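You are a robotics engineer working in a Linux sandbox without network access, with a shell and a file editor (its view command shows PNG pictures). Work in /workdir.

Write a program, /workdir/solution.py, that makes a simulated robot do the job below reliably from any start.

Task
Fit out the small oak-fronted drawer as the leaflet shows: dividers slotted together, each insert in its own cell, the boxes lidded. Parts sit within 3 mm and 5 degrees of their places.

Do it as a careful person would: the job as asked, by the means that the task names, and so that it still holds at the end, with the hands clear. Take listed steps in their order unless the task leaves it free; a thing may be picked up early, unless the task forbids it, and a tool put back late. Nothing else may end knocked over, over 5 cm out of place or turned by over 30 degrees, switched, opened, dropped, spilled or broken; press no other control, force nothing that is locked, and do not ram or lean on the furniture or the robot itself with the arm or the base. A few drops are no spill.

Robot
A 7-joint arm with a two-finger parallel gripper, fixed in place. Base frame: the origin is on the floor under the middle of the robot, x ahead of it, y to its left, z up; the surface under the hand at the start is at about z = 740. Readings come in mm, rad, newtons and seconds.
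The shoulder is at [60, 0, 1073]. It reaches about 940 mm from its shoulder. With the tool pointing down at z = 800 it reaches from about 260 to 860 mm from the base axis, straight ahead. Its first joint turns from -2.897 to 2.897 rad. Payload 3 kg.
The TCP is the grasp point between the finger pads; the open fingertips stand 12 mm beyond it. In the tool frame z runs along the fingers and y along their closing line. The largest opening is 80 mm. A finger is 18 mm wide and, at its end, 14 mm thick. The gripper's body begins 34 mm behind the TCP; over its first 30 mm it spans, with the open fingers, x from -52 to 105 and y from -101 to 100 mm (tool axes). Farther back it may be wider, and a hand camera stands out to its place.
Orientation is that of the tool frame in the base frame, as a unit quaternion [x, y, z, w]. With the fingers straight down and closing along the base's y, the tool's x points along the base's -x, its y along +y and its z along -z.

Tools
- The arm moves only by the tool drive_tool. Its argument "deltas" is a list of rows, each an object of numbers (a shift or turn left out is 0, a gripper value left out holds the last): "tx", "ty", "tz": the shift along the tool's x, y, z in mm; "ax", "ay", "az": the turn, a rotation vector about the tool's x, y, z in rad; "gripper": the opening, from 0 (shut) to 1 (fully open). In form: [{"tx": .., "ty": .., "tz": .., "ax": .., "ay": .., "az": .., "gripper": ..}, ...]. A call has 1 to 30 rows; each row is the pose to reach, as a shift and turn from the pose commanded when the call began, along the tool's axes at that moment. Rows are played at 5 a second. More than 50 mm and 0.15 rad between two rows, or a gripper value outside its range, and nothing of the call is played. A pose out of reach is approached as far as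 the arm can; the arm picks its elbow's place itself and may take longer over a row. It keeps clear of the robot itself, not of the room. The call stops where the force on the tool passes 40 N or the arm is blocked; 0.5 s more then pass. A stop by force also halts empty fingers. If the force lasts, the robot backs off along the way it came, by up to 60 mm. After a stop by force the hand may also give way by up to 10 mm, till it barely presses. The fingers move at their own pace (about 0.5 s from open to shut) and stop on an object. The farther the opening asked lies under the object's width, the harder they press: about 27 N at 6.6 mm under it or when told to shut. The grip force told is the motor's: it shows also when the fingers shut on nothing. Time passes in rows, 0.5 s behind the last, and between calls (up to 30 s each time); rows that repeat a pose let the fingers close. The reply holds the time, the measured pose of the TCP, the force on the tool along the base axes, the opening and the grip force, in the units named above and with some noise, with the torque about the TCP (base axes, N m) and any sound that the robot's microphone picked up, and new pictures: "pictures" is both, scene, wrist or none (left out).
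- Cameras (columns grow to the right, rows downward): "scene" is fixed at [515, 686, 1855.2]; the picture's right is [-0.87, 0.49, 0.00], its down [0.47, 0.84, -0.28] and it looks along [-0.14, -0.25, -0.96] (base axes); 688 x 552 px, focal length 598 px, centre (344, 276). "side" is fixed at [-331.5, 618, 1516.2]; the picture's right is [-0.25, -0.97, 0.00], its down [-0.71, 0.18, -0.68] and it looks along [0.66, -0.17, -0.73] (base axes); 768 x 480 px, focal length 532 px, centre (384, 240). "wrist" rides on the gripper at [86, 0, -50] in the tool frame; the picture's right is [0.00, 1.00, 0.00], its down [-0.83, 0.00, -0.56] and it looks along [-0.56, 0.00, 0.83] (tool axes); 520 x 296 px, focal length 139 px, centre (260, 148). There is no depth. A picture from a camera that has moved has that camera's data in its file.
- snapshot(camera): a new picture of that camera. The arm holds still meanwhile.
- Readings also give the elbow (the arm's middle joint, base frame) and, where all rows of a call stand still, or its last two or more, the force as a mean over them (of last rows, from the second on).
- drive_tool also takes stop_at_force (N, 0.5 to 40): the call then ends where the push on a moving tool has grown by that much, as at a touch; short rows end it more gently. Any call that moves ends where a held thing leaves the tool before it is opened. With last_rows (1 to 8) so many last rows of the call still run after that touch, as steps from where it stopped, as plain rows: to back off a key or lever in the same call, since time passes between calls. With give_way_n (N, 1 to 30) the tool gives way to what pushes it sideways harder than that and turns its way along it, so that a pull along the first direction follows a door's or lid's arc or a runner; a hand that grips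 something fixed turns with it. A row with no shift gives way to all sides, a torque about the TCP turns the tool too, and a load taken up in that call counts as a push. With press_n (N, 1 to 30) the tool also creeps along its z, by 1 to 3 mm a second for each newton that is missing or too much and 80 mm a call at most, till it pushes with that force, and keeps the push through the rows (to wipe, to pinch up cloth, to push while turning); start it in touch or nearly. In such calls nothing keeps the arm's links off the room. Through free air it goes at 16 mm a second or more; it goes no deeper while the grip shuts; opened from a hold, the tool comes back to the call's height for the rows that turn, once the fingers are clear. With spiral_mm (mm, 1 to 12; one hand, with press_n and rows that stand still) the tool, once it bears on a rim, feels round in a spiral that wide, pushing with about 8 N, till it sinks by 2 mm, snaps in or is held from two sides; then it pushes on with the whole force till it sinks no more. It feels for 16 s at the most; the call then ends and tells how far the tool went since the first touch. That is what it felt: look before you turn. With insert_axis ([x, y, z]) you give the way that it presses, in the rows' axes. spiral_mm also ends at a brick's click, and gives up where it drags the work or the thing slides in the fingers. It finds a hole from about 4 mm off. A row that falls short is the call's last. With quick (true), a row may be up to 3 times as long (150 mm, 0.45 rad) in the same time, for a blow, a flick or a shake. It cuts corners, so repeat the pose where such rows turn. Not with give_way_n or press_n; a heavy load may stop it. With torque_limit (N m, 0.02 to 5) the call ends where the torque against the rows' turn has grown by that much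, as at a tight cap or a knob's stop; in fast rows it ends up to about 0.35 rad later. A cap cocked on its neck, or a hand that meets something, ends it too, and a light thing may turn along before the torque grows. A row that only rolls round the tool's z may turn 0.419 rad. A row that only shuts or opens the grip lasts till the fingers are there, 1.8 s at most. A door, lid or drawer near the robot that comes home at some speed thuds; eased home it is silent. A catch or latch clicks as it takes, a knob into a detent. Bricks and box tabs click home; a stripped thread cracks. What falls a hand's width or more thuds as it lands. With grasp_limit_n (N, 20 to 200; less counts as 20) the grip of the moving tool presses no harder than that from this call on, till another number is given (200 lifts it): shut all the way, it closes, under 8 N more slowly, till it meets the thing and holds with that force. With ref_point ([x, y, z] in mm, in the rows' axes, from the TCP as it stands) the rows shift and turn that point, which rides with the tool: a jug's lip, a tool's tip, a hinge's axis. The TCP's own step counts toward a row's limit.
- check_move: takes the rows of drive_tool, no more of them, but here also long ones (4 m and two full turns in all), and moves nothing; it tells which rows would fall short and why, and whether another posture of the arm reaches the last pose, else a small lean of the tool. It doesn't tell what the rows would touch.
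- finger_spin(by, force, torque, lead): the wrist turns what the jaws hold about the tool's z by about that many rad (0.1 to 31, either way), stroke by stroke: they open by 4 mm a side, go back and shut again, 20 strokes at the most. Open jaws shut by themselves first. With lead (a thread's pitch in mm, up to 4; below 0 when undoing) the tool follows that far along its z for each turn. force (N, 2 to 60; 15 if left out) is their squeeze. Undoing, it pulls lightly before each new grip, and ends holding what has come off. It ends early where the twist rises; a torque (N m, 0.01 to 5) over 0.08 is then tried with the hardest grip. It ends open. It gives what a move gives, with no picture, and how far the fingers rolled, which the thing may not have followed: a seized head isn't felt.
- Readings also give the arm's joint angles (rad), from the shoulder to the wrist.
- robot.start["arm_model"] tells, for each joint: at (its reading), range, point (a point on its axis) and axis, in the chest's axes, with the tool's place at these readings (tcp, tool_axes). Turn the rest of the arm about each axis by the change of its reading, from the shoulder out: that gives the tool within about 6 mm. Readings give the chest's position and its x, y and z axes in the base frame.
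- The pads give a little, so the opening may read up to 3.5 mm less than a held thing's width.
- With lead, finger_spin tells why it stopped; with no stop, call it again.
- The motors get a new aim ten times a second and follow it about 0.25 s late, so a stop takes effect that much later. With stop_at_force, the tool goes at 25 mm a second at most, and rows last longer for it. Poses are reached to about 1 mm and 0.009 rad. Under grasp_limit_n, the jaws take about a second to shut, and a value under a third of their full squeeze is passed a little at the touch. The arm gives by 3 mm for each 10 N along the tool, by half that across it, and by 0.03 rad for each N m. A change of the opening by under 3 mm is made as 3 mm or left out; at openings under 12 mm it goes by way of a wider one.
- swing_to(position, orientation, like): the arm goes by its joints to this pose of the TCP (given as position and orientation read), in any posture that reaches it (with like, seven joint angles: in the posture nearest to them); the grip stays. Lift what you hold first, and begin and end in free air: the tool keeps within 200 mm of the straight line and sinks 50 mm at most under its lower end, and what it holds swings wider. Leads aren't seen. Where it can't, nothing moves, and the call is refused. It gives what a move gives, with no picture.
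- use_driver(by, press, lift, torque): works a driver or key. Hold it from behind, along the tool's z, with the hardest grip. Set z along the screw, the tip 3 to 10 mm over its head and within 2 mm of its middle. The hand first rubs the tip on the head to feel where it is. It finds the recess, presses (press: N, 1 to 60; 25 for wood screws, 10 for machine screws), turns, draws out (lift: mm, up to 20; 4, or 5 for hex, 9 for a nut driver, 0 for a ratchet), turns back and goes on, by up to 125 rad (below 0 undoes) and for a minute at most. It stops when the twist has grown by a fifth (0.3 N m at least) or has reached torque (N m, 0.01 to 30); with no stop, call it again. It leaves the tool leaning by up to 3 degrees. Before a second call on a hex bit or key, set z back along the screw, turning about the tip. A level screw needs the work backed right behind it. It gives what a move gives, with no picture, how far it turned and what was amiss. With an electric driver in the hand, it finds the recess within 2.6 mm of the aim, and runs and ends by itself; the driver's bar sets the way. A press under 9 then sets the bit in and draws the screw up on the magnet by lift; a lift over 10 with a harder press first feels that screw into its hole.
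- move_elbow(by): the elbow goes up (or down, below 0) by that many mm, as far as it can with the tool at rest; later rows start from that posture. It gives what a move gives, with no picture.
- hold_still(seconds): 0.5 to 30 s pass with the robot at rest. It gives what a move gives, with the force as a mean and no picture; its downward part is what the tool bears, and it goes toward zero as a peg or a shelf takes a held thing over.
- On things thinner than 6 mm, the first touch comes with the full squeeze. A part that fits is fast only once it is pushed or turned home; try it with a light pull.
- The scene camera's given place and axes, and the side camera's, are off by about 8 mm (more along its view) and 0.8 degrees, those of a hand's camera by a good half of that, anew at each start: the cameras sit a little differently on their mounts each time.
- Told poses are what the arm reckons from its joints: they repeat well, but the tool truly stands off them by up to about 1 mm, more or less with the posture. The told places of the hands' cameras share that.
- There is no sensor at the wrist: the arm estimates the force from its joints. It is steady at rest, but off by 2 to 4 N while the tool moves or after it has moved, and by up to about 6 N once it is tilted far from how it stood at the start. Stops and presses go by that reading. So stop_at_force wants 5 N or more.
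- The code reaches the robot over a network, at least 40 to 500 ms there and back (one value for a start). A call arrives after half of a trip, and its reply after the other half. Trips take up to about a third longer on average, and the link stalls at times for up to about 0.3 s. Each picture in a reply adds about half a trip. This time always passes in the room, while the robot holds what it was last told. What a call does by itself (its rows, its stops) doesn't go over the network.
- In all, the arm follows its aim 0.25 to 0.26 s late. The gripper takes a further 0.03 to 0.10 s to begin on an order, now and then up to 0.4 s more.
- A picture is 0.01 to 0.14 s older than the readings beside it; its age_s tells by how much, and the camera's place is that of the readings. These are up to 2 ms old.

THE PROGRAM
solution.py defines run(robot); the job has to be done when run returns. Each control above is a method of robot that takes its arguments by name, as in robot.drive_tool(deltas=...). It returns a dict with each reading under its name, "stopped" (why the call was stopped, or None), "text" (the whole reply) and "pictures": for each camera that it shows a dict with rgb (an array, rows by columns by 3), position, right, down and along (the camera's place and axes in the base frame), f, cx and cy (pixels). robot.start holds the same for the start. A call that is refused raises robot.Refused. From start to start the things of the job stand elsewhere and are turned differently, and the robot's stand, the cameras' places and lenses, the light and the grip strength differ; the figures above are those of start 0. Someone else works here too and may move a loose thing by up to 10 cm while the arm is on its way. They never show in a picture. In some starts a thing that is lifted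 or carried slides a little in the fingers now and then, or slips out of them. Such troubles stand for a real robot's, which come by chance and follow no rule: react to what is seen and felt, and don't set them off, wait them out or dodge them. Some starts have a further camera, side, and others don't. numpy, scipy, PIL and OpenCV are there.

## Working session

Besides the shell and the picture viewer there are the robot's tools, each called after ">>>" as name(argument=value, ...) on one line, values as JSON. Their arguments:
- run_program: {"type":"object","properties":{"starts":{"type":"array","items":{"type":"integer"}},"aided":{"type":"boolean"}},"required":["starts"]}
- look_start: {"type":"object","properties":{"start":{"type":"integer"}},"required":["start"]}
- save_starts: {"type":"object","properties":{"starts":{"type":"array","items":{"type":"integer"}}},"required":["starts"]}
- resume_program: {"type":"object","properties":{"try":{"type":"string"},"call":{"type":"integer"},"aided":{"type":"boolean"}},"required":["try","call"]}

Start 0 reads:
t: 0.0
position: [453.3, 264.3, 1026.0]
orientation: [-0.001, 1.0, 0.0, 0.0]
contact_force: [0.0, 0.0, 0.0]
ft_torque: [0.0, 0.0, 0.0]
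finger_gap: 80.0
grip_force: 0.0
joint angles: [0.592, -0.166, 0.0, 2.382, 0.0, 0.925, 0.592]
elbow: [84.0, 16.0, 1398.1]
chest position: [0.0, -0.1, 1073.2]
chest axes: [[1.0, -0.0002, 0.0], [0.0002, 1.0, 0.0], [0.0, 0.0, 1.0]]
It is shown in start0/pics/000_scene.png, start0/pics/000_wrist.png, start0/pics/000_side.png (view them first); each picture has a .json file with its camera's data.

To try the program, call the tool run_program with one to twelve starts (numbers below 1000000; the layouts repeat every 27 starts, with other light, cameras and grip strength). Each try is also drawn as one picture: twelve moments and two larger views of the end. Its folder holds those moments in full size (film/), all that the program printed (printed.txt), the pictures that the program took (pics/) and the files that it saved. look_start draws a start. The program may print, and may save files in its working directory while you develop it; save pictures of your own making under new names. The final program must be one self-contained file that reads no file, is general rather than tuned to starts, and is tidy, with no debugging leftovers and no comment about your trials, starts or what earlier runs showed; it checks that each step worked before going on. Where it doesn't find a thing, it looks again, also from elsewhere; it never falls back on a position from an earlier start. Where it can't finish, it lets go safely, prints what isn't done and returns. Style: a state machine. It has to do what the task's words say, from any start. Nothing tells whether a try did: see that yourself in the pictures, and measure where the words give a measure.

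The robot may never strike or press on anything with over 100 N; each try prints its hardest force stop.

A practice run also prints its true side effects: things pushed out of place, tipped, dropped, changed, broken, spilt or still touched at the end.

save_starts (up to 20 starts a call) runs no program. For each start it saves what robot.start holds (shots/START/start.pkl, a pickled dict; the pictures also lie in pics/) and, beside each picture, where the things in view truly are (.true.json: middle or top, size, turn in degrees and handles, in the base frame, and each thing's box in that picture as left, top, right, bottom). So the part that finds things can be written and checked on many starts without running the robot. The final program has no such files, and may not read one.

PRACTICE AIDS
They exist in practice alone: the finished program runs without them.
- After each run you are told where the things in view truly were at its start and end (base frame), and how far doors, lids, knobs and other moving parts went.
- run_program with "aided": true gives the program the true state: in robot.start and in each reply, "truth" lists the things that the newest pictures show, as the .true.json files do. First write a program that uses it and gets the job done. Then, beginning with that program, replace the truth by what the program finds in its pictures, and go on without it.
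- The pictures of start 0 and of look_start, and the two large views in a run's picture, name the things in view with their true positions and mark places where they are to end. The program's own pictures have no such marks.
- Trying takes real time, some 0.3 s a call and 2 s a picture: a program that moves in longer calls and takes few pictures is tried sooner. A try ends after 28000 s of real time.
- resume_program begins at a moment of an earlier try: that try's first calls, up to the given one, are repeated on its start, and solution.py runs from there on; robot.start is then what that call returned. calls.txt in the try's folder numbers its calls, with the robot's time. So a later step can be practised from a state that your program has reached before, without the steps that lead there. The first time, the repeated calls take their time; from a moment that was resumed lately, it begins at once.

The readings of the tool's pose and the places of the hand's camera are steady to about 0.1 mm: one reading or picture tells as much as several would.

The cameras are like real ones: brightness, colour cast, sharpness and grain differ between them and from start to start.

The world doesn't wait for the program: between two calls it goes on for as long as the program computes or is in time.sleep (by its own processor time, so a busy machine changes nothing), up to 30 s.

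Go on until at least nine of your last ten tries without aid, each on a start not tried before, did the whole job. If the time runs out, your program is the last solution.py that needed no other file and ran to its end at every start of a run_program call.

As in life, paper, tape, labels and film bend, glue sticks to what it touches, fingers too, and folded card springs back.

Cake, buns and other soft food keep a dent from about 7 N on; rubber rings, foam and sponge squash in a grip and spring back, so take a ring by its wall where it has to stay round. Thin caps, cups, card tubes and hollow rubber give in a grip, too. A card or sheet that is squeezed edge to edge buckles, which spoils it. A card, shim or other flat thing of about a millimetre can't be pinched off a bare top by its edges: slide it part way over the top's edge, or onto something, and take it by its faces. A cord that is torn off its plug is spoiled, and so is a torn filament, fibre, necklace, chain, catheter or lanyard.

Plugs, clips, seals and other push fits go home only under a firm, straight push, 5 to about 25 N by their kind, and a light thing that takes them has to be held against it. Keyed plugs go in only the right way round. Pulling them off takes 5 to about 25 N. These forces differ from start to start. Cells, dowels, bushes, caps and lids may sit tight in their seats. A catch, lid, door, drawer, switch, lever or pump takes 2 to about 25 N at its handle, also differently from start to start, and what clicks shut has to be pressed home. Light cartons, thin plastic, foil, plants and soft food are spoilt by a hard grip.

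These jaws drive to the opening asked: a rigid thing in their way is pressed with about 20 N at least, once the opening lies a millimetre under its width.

```bash
cd /workdir; ls -laR . | head -50; cat start0/pics/*.json; nproc; free -g; python3 -V; pip list 2>/dev/null
```

```text
.:
total 16
drwxr-xr-x  4 agent agent 4096 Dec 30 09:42 .
drwxr-xr-x 22 root  root  4096 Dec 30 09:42 ..
drwxr-xr-x  2 agent agent 4096 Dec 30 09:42 pics
drwxr-xr-x  3 agent agent 4096 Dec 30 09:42 start0

./pics:
total 8
drwxr-xr-x 2 agent agent 4096 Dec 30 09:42 .
drwxr-xr-x 4 agent agent 4096 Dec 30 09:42 ..

./start0:
total 12
drwxr-xr-x 3 agent agent 4096 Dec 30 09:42 .
drwxr-xr-x 4 agent agent 4096 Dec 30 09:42 ..
drwxr-xr-x 2 agent agent 4096 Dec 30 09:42 pics

./start0/pics:
total 1316
drwxr-xr-x 2 agent agent   4096 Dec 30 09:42 .
drwxr-xr-x 3 agent agent   4096 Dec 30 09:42 ..
-rw-r--r-- 1 agent agent    195 Jan  1  1970 000_scene.json
-rw-r--r-- 1 agent agent 513574 Jan  1  1970 000_scene.png
-rw-r--r-- 1 agent agent    198 Jan  1  1970 000_side.json
-rw-r--r-- 1 agent agent 547594 Jan  1  1970 000_side.png
-rw-r--r-- 1 agent agent    193 Jan  1  1970 000_wrist.json
-rw-r--r-- 1 agent agent 261348 Jan  1  1970 000_wrist.png
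{"position": [515.0, 686.0, 1855.2], "right": [-0.8727, 0.4883, 0.0], "down": [0.4685, 0.8373, -0.282], "along": [-0.1377, -0.2461, -0.9594], "f": 598.5, "cx": 344.0, "cy": 276.0, "age_s": 0.084}{"position": [-331.5, 618.0, 1516.2], "right": [-0.2466, -0.9691, 0.0], "down": [-0.7068, 0.1798, -0.6842], "along": [0.6631, -0.1687, -0.7293], "f": 531.7, "cx": 384.0, "cy": 240.0, "age_s": 0.058}{"position": [366.8, 263.6, 1076.9], "right": [-0.0022, 1.0, 0.0004], "down": [0.8264, 0.0016, 0.5631], "along": [0.5631, 0.0016, -0.8264], "f": 138.6, "cx": 260.0, "cy": 148.0, "age_s": 0.045}2
               total        used        free      shared  buff/cache   available
Mem:               3           0           3           0           0           3
Swap:              0           0           0
Python 3.13.15
```

View /workdir/start0/pics/000_scene.png

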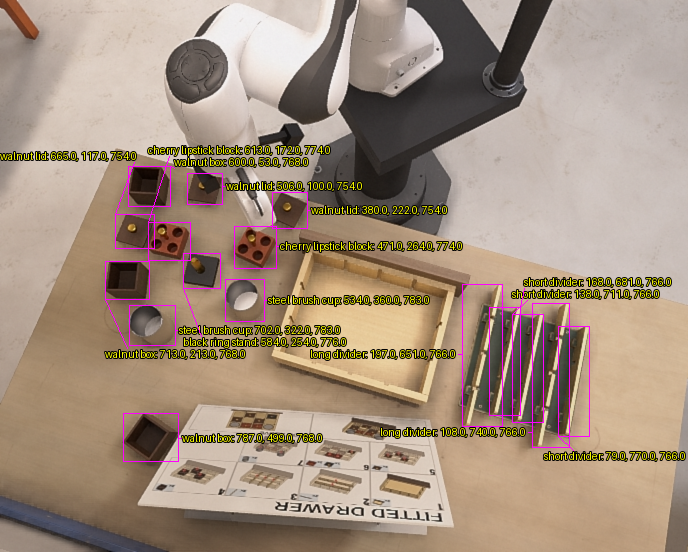

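View /workdir/start0/pics/000_wrist.png

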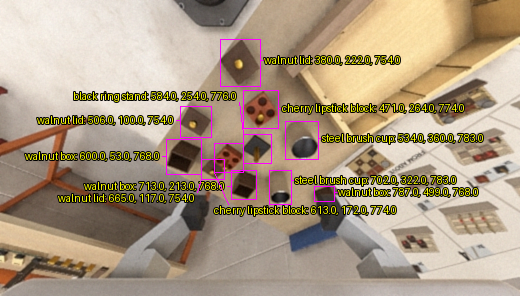

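View /workdir/start0/pics/000_side.png

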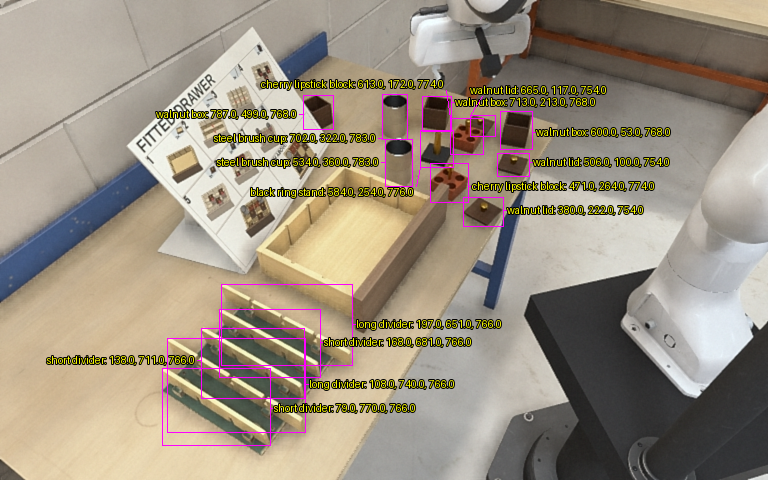

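>>> save_starts(starts=[0,1,2,3,4,5,6,7,8,9,10,11,12,13,14,15,16,17,18,19])

```text
shots/0: start.pkl, pics/000_scene.true.json, pics/000_wrist.true.json, pics/000_side.true.json
shots/1: start.pkl, pics/000_scene.true.json, pics/000_wrist.true.json, pics/000_side.true.json
shots/2: start.pkl, pics/000_scene.true.json, pics/000_wrist.true.json, pics/000_side.true.json
shots/3: start.pkl, pics/000_scene.true.json, pics/000_wrist.true.json, pics/000_side.true.json
shots/4: start.pkl, pics/000_scene.true.json, pics/000_wrist.true.json, pics/000_side.true.json
shots/5: start.pkl, pics/000_scene.true.json, pics/000_wrist.true.json, pics/000_side.true.json
shots/6: start.pkl, pics/000_scene.true.json, pics/000_wrist.true.json, pics/000_side.true.json
shots/7: start.pkl, pics/000_scene.true.json, pics/000_wrist.true.json, pics/000_side.true.json
shots/8: start.pkl, pics/000_scene.true.json, pics/000_wrist.true.json, pics/000_side.true.json
shots/9: start.pkl, pics/000_scene.true.json, pics/000_wrist.true.json, pics/000_side.true.json
shots/10: start.pkl, pics/000_scene.true.json, pics/000_wrist.true.json, pics/000_side.true.json
shots/11: start.pkl, pics/000_scene.true.json, pics/000_wrist.true.json, pics/000_side.true.json
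shots/12: start.pkl, pics/000_scene.true.json, pics/000_wrist.true.json, pics/000_side.true.json
shots/13: start.pkl, pics/000_scene.true.json, pics/000_wrist.true.json, pics/000_side.true.json
shots/14: start.pkl, pics/000_scene.true.json, pics/000_wrist.true.json, pics/000_side.true.json
shots/15: start.pkl, pics/000_scene.true.json, pics/000_wrist.true.json, pics/000_side.true.json
shots/16: start.pkl, pics/000_scene.true.json, pics/000_wrist.true.json, pics/000_side.true.json
shots/17: start.pkl, pics/000_scene.true.json, pics/000_wrist.true.json, pics/000_side.true.json
shots/18: start.pkl, pics/000_scene.true.json, pics/000_wrist.true.json, pics/000_side.true.json
shots/19: start.pkl, pics/000_scene.true.json, pics/000_wrist.true.json, pics/000_side.true.json
```

```bash
cd /workdir; python3 -c "
import numpy, scipy, cv2, PIL
print(numpy.__version__, scipy.__version__, cv2.__version__, PIL.__version__)
"; which gcc g++ cc; ls shots shots/0 shots/0/pics; python3 -c "import torch"; python3 -c "import sklearn";python3 -c "import numba"; python3 -c "import matplotlib"; lscpu | head -30
```

```text
2.3.5 1.16.1 4.12.0 12.3.0
shots:
0
1
10
11
12
13
14
15
16
17
18
19
2
3
4
5
6
7
8
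9

shots/0:
pics
start.pkl

shots/0/pics:
000_scene.json
000_scene.png
000_scene.true.json
000_side.json
000_side.png
000_side.true.json
000_wrist.json
000_wrist.png
000_wrist.true.jsonwhich: no gcc in (/usr/local/sbin:/usr/local/bin:/usr/sbin:/usr/bin:/sbin:/bin)
which: no g++ in (/usr/local/sbin:/usr/local/bin:/usr/sbin:/usr/bin:/sbin:/bin)
which: no cc in (/usr/local/sbin:/usr/local/bin:/usr/sbin:/usr/bin:/sbin:/bin)
Traceback (most recent call last):
  File "<string>", line 1, in <module>
    import torch
ModuleNotFoundError: No module named 'torch'
Traceback (most recent call last):
  File "<string>", line 1, in <module>
    import sklearn
ModuleNotFoundError: No module named 'sklearn'
Traceback (most recent call last):
  File "<string>", line 1, in <module>
    import numba
ModuleNotFoundError: No module named 'numba'
Traceback (most recent call last):
  File "<string>", line 1, in <module>
    import matplotlib
ModuleNotFoundError: No module named 'matplotlib'
bash: lscpu: command not found
```

```bash
cd /workdir; cat shots/0/pics/000_scene.true.json; echo; python3 -c "
import pickle
d=pickle.load(open('shots/0/start.pkl','rb'))
for k,v in d.items():
    if k=='pictures':
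        for c,p in v.items(): print(c,{a:(b if a!='rgb' else b.shape) for a,b in p.items()})
    else: print(k,v)
"
```

```text
{"time_s": 0.0, "things": [{"name": "long divider", "centre": [108.0, 740.0, 766.0], "size": [265.0, 6.0, 40.0], "yaw": 45.0, "tilt": 0, "foot_top_z": [746.0, 786.0], "box": [532, 303, 569, 447]}, {"name": "long divider", "centre": [197.0, 651.0, 766.0], "size": [265.0, 6.0, 40.0], "yaw": 45.0, "tilt": 0, "foot_top_z": [746.0, 786.0], "box": [462, 284, 502, 426]}, {"name": "short divider", "centre": [79.0, 770.0, 766.0], "size": [199.0, 6.0, 40.0], "yaw": 45.0, "tilt": 0, "foot_top_z": [746.0, 786.0], "box": [558, 326, 589, 436]}, {"name": "short divider", "centre": [138.0, 711.0, 766.0], "size": [199.0, 6.0, 40.0], "yaw": 45.0, "tilt": 0, "foot_top_z": [746.0, 786.0], "box": [512, 314, 543, 422]}, {"name": "short divider", "centre": [168.0, 681.0, 766.0], "size": [199.0, 6.0, 40.0], "yaw": 45.0, "tilt": 0, "foot_top_z": [746.0, 786.0], "box": [489, 307, 520, 415]}, {"name": "walnut box", "centre": [787.0, 499.0, 768.0], "size": [58.0, 58.0, 56.0], "yaw": 119.0, "tilt": 0, "foot_top_z": [740.0, 796.0], "box": [123, 413, 178, 461]}, {"name": "walnut lid", "centre": [380.0, 222.0, 754.0], "size": [58.0, 58.0, 28.0], "yaw": 126.0, "tilt": 0, "foot_top_z": [740.0, 768.0], "box": [272, 192, 307, 228]}, {"name": "walnut box", "centre": [600.0, 53.0, 768.0], "size": [58.0, 58.0, 56.0], "yaw": 58.0, "tilt": 0, "foot_top_z": [740.0, 796.0], "box": [128, 166, 170, 206]}, {"name": "walnut lid", "centre": [506.0, 100.0, 754.0], "size": [58.0, 58.0, 28.0], "yaw": 52.0, "tilt": 0, "foot_top_z": [740.0, 768.0], "box": [187, 173, 222, 204]}, {"name": "walnut box", "centre": [713.0, 213.0, 768.0], "size": [58.0, 58.0, 56.0], "yaw": -29.0, "tilt": 0, "foot_top_z":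 [740.0, 796.0], "box": [105, 261, 149, 299]}, {"name": "walnut lid", "centre": [665.0, 117.0, 754.0], "size": [58.0, 58.0, 28.0], "yaw": 46.0, "tilt": 0, "foot_top_z": [740.0, 768.0], "box": [115, 214, 154, 248]}, {"name": "steel brush cup", "centre": [534.0, 360.0, 783.0], "size": [58.0, 58.0, 86.0], "yaw": 65.0, "tilt": 0, "foot_top_z": [740.0, 826.0], "box": [225, 279, 264, 321]}, {"name": "cherry lipstick block", "centre": [471.0, 264.0, 774.0], "size": [58.0, 58.0, 68.0], "yaw": -144.0, "tilt": 0, "foot_top_z": [740.0, 808.0], "box": [234, 226, 276, 268]}, {"name": "steel brush cup", "centre": [702.0, 322.0, 783.0], "size": [58.0, 58.0, 86.0], "yaw": 51.0, "tilt": 0, "foot_top_z": [740.0, 826.0], "box": [129, 305, 175, 345]}, {"name": "cherry lipstick block", "centre": [613.0, 172.0, 774.0], "size": [58.0, 58.0, 68.0], "yaw": -42.0, "tilt": 0, "foot_top_z": [740.0, 808.0], "box": [148, 222, 190, 260]}, {"name": "black ring stand", "centre": [584.0, 254.0, 776.0], "size": [58.0, 58.0, 72.0], "yaw": -38.0, "tilt": 0, "foot_top_z": [740.0, 812.0], "box": [183, 253, 220, 288]}]}
stopped None
text t: 0.0
position: [453.3, 264.3, 1026.0]
orientation: [-0.001, 1.0, 0.0, 0.0]
contact_force: [0.0, 0.0, 0.0]
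ft_torque: [0.0, 0.0, 0.0]
finger_gap: 80.0
grip_force: 0.0
joint angles: [0.592, -0.166, 0.0, 2.382, 0.0, 0.925, 0.592]
elbow: [84.0, 16.0, 1398.1]
chest position: [0.0, -0.1, 1073.2]
chest axes: [[1.0, -0.0002, 0.0], [0.0002, 1.0, 0.0], [0.0, 0.0, 1.0]]
t 0.0
position [453.3, 264.3, 1026.0]
orientation [-0.001, 1.0, 0.0, 0.0]
contact_force [0.0, 0.0, 0.0]
ft_torque [0.0, 0.0, 0.0]
finger_gap 80.0
grip_force 0.0
joint angles [0.592, -0.166, 0.0, 2.382, 0.0, 0.925, 0.592]
elbow [84.0, 16.0, 1398.1]
chest position [0.0, -0.1, 1073.2]
chest axes [[1.0, -0.0002, 0.0], [0.0002, 1.0, 0.0], [0.0, 0.0, 1.0]]
scene {'position': array([ 515. ,  686. , 1855.2]), 'right': array([-0.8727,  0.4883,  0.    ]), 'down': array([ 0.4685,  0.8373, -0.282 ]), 'along': array([-0.1377, -0.2461, -0.9594]), 'f': 598.5, 'cx': 344.0, 'cy': 276.0, 'age_s': 0.084, 'rgb': (552, 688, 3)}
wrist {'position': array([ 366.8,  263.6, 1076.9]), 'right': array([-2.2e-03,  1.0e+00,  4.0e-04]), 'down': array([0.8264, 0.0016, 0.5631]), 'along': array([ 0.5631,  0.0016, -0.8264]), 'f': 138.6, 'cx': 260.0, 'cy': 148.0, 'age_s': 0.045, 'rgb': (296, 520, 3)}
side {'position': array([-331.5,  618. , 1516.2]), 'right': array([-0.2466, -0.9691,  0.    ]), 'down': array([-0.7068,  0.1798, -0.6842]), 'along': array([ 0.6631, -0.1687, -0.7293]), 'f': 531.7, 'cx': 384.0, 'cy': 240.0, 'age_s': 0.058, 'rgb': (480, 768, 3)}
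arm_model {'at': [0.59202, -0.16493, 0.0, 2.38185, -0.00035, 0.92468, 0.59097], 'range': [[-2.86234, 2.86234], [-1.72788, 1.72788], [-2.86234, 2.86234], [0.10472, 3.03687], [-2.86234, 2.86234], [-0.57596, 3.12414], [-3.64774, 2.07694]], 'point': [[60.0, 0.0, 0.0], [60.0, 0.0, 0.0], [16.9, -29.0, 311.7], [84.5, 16.5, 325.3], [380.1, 215.3, 160.0], [380.1, 215.3, 160.0], [453.2, 264.4, 53.0]], 'axis': [[0.0, 0.0, 1.0], [-0.558, 0.8299, 0.0], [-0.1363, -0.0916, 0.9864], [-0.558, 0.8298, 0.0], [0.6626, 0.4456, -0.602], [-0.5582, 0.8297, -0.0003], [0.0003, -0.0001, -1.0]], 'slides': [False, False, False, False, False, False, False], 'tcp': [453.2, 264.4, -47.0], 'tool_axes': [[-1.0, -0.0012, -0.0003], [-0.0012, 1.0, -0.0001], [0.0003, -0.0001, -1.0]]}
```

>>> save_starts(starts=[20,21,22,23,24,25,26,27,28,29,30,31,32,33,34,35,36,37,38,39])

```text
shots/20: start.pkl, pics/000_scene.true.json, pics/000_wrist.true.json, pics/000_side.true.json
shots/21: start.pkl, pics/000_scene.true.json, pics/000_wrist.true.json, pics/000_side.true.json
shots/22: start.pkl, pics/000_scene.true.json, pics/000_wrist.true.json, pics/000_side.true.json
shots/23: start.pkl, pics/000_scene.true.json, pics/000_wrist.true.json, pics/000_side.true.json
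shots/24: start.pkl, pics/000_scene.true.json, pics/000_wrist.true.json, pics/000_side.true.json
shots/25: start.pkl, pics/000_scene.true.json, pics/000_wrist.true.json, pics/000_side.true.json
shots/26: start.pkl, pics/000_scene.true.json, pics/000_wrist.true.json, pics/000_side.true.json
shots/27: start.pkl, pics/000_scene.true.json, pics/000_wrist.true.json, pics/000_side.true.json
shots/28: start.pkl, pics/000_scene.true.json, pics/000_wrist.true.json, pics/000_side.true.json
shots/29: start.pkl, pics/000_scene.true.json, pics/000_wrist.true.json, pics/000_side.true.json
shots/30: start.pkl, pics/000_scene.true.json, pics/000_wrist.true.json, pics/000_side.true.json
shots/31: start.pkl, pics/000_scene.true.json, pics/000_wrist.true.json, pics/000_side.true.json
shots/32: start.pkl, pics/000_scene.true.json, pics/000_wrist.true.json, pics/000_side.true.json
shots/33: start.pkl, pics/000_scene.true.json, pics/000_wrist.true.json, pics/000_side.true.json
shots/34: start.pkl, pics/000_scene.true.json, pics/000_wrist.true.json, pics/000_side.true.json
shots/35: start.pkl, pics/000_scene.true.json, pics/000_wrist.true.json, pics/000_side.true.json
shots/36: start.pkl, pics/000_scene.true.json, pics/000_wrist.true.json, pics/000_side.true.json
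shots/37: start.pkl, pics/000_scene.true.json, pics/000_wrist.true.json, pics/000_side.true.json
shots/38: start.pkl, pics/000_scene.true.json, pics/000_wrist.true.json, pics/000_side.true.json
shots/39: start.pkl, pics/000_scene.true.json, pics/000_wrist.true.json, pics/000_side.true.json
```

```bash
cd /workdir; mkdir -p v; cat > mont.py <<'E'
import sys, cv2, numpy as np
def mont(ims, cols, path, scale=1):
    h=max(i.shape[0] for i in ims); w=max(i.shape[1] for i in ims)
    rows=(len(ims)+cols-1)//cols
    M=np.zeros((rows*h,cols*w,3),np.uint8)
    for k,i in enumerate(ims):
        M[k//cols*h:k//cols*h+i.shape[0],k%cols*w:k%cols*w+i.shape[1]]=i
    if scale!=1: M=cv2.resize(M,None,fx=scale,fy=scale,interpolation=cv2.INTER_AREA if scale<1 else cv2.INTER_CUBIC)
    cv2.imwrite(path,M)
E
python3 -c "
from mont import *
for a in range(0,27,9):
    ims=[cv2.imread(f'shots/{s}/pics/000_scene.png') for s in range(a,a+9)]
    mont(ims,3,f'v/sc{a}.png',0.9)
"
```

```text
(no output)
```

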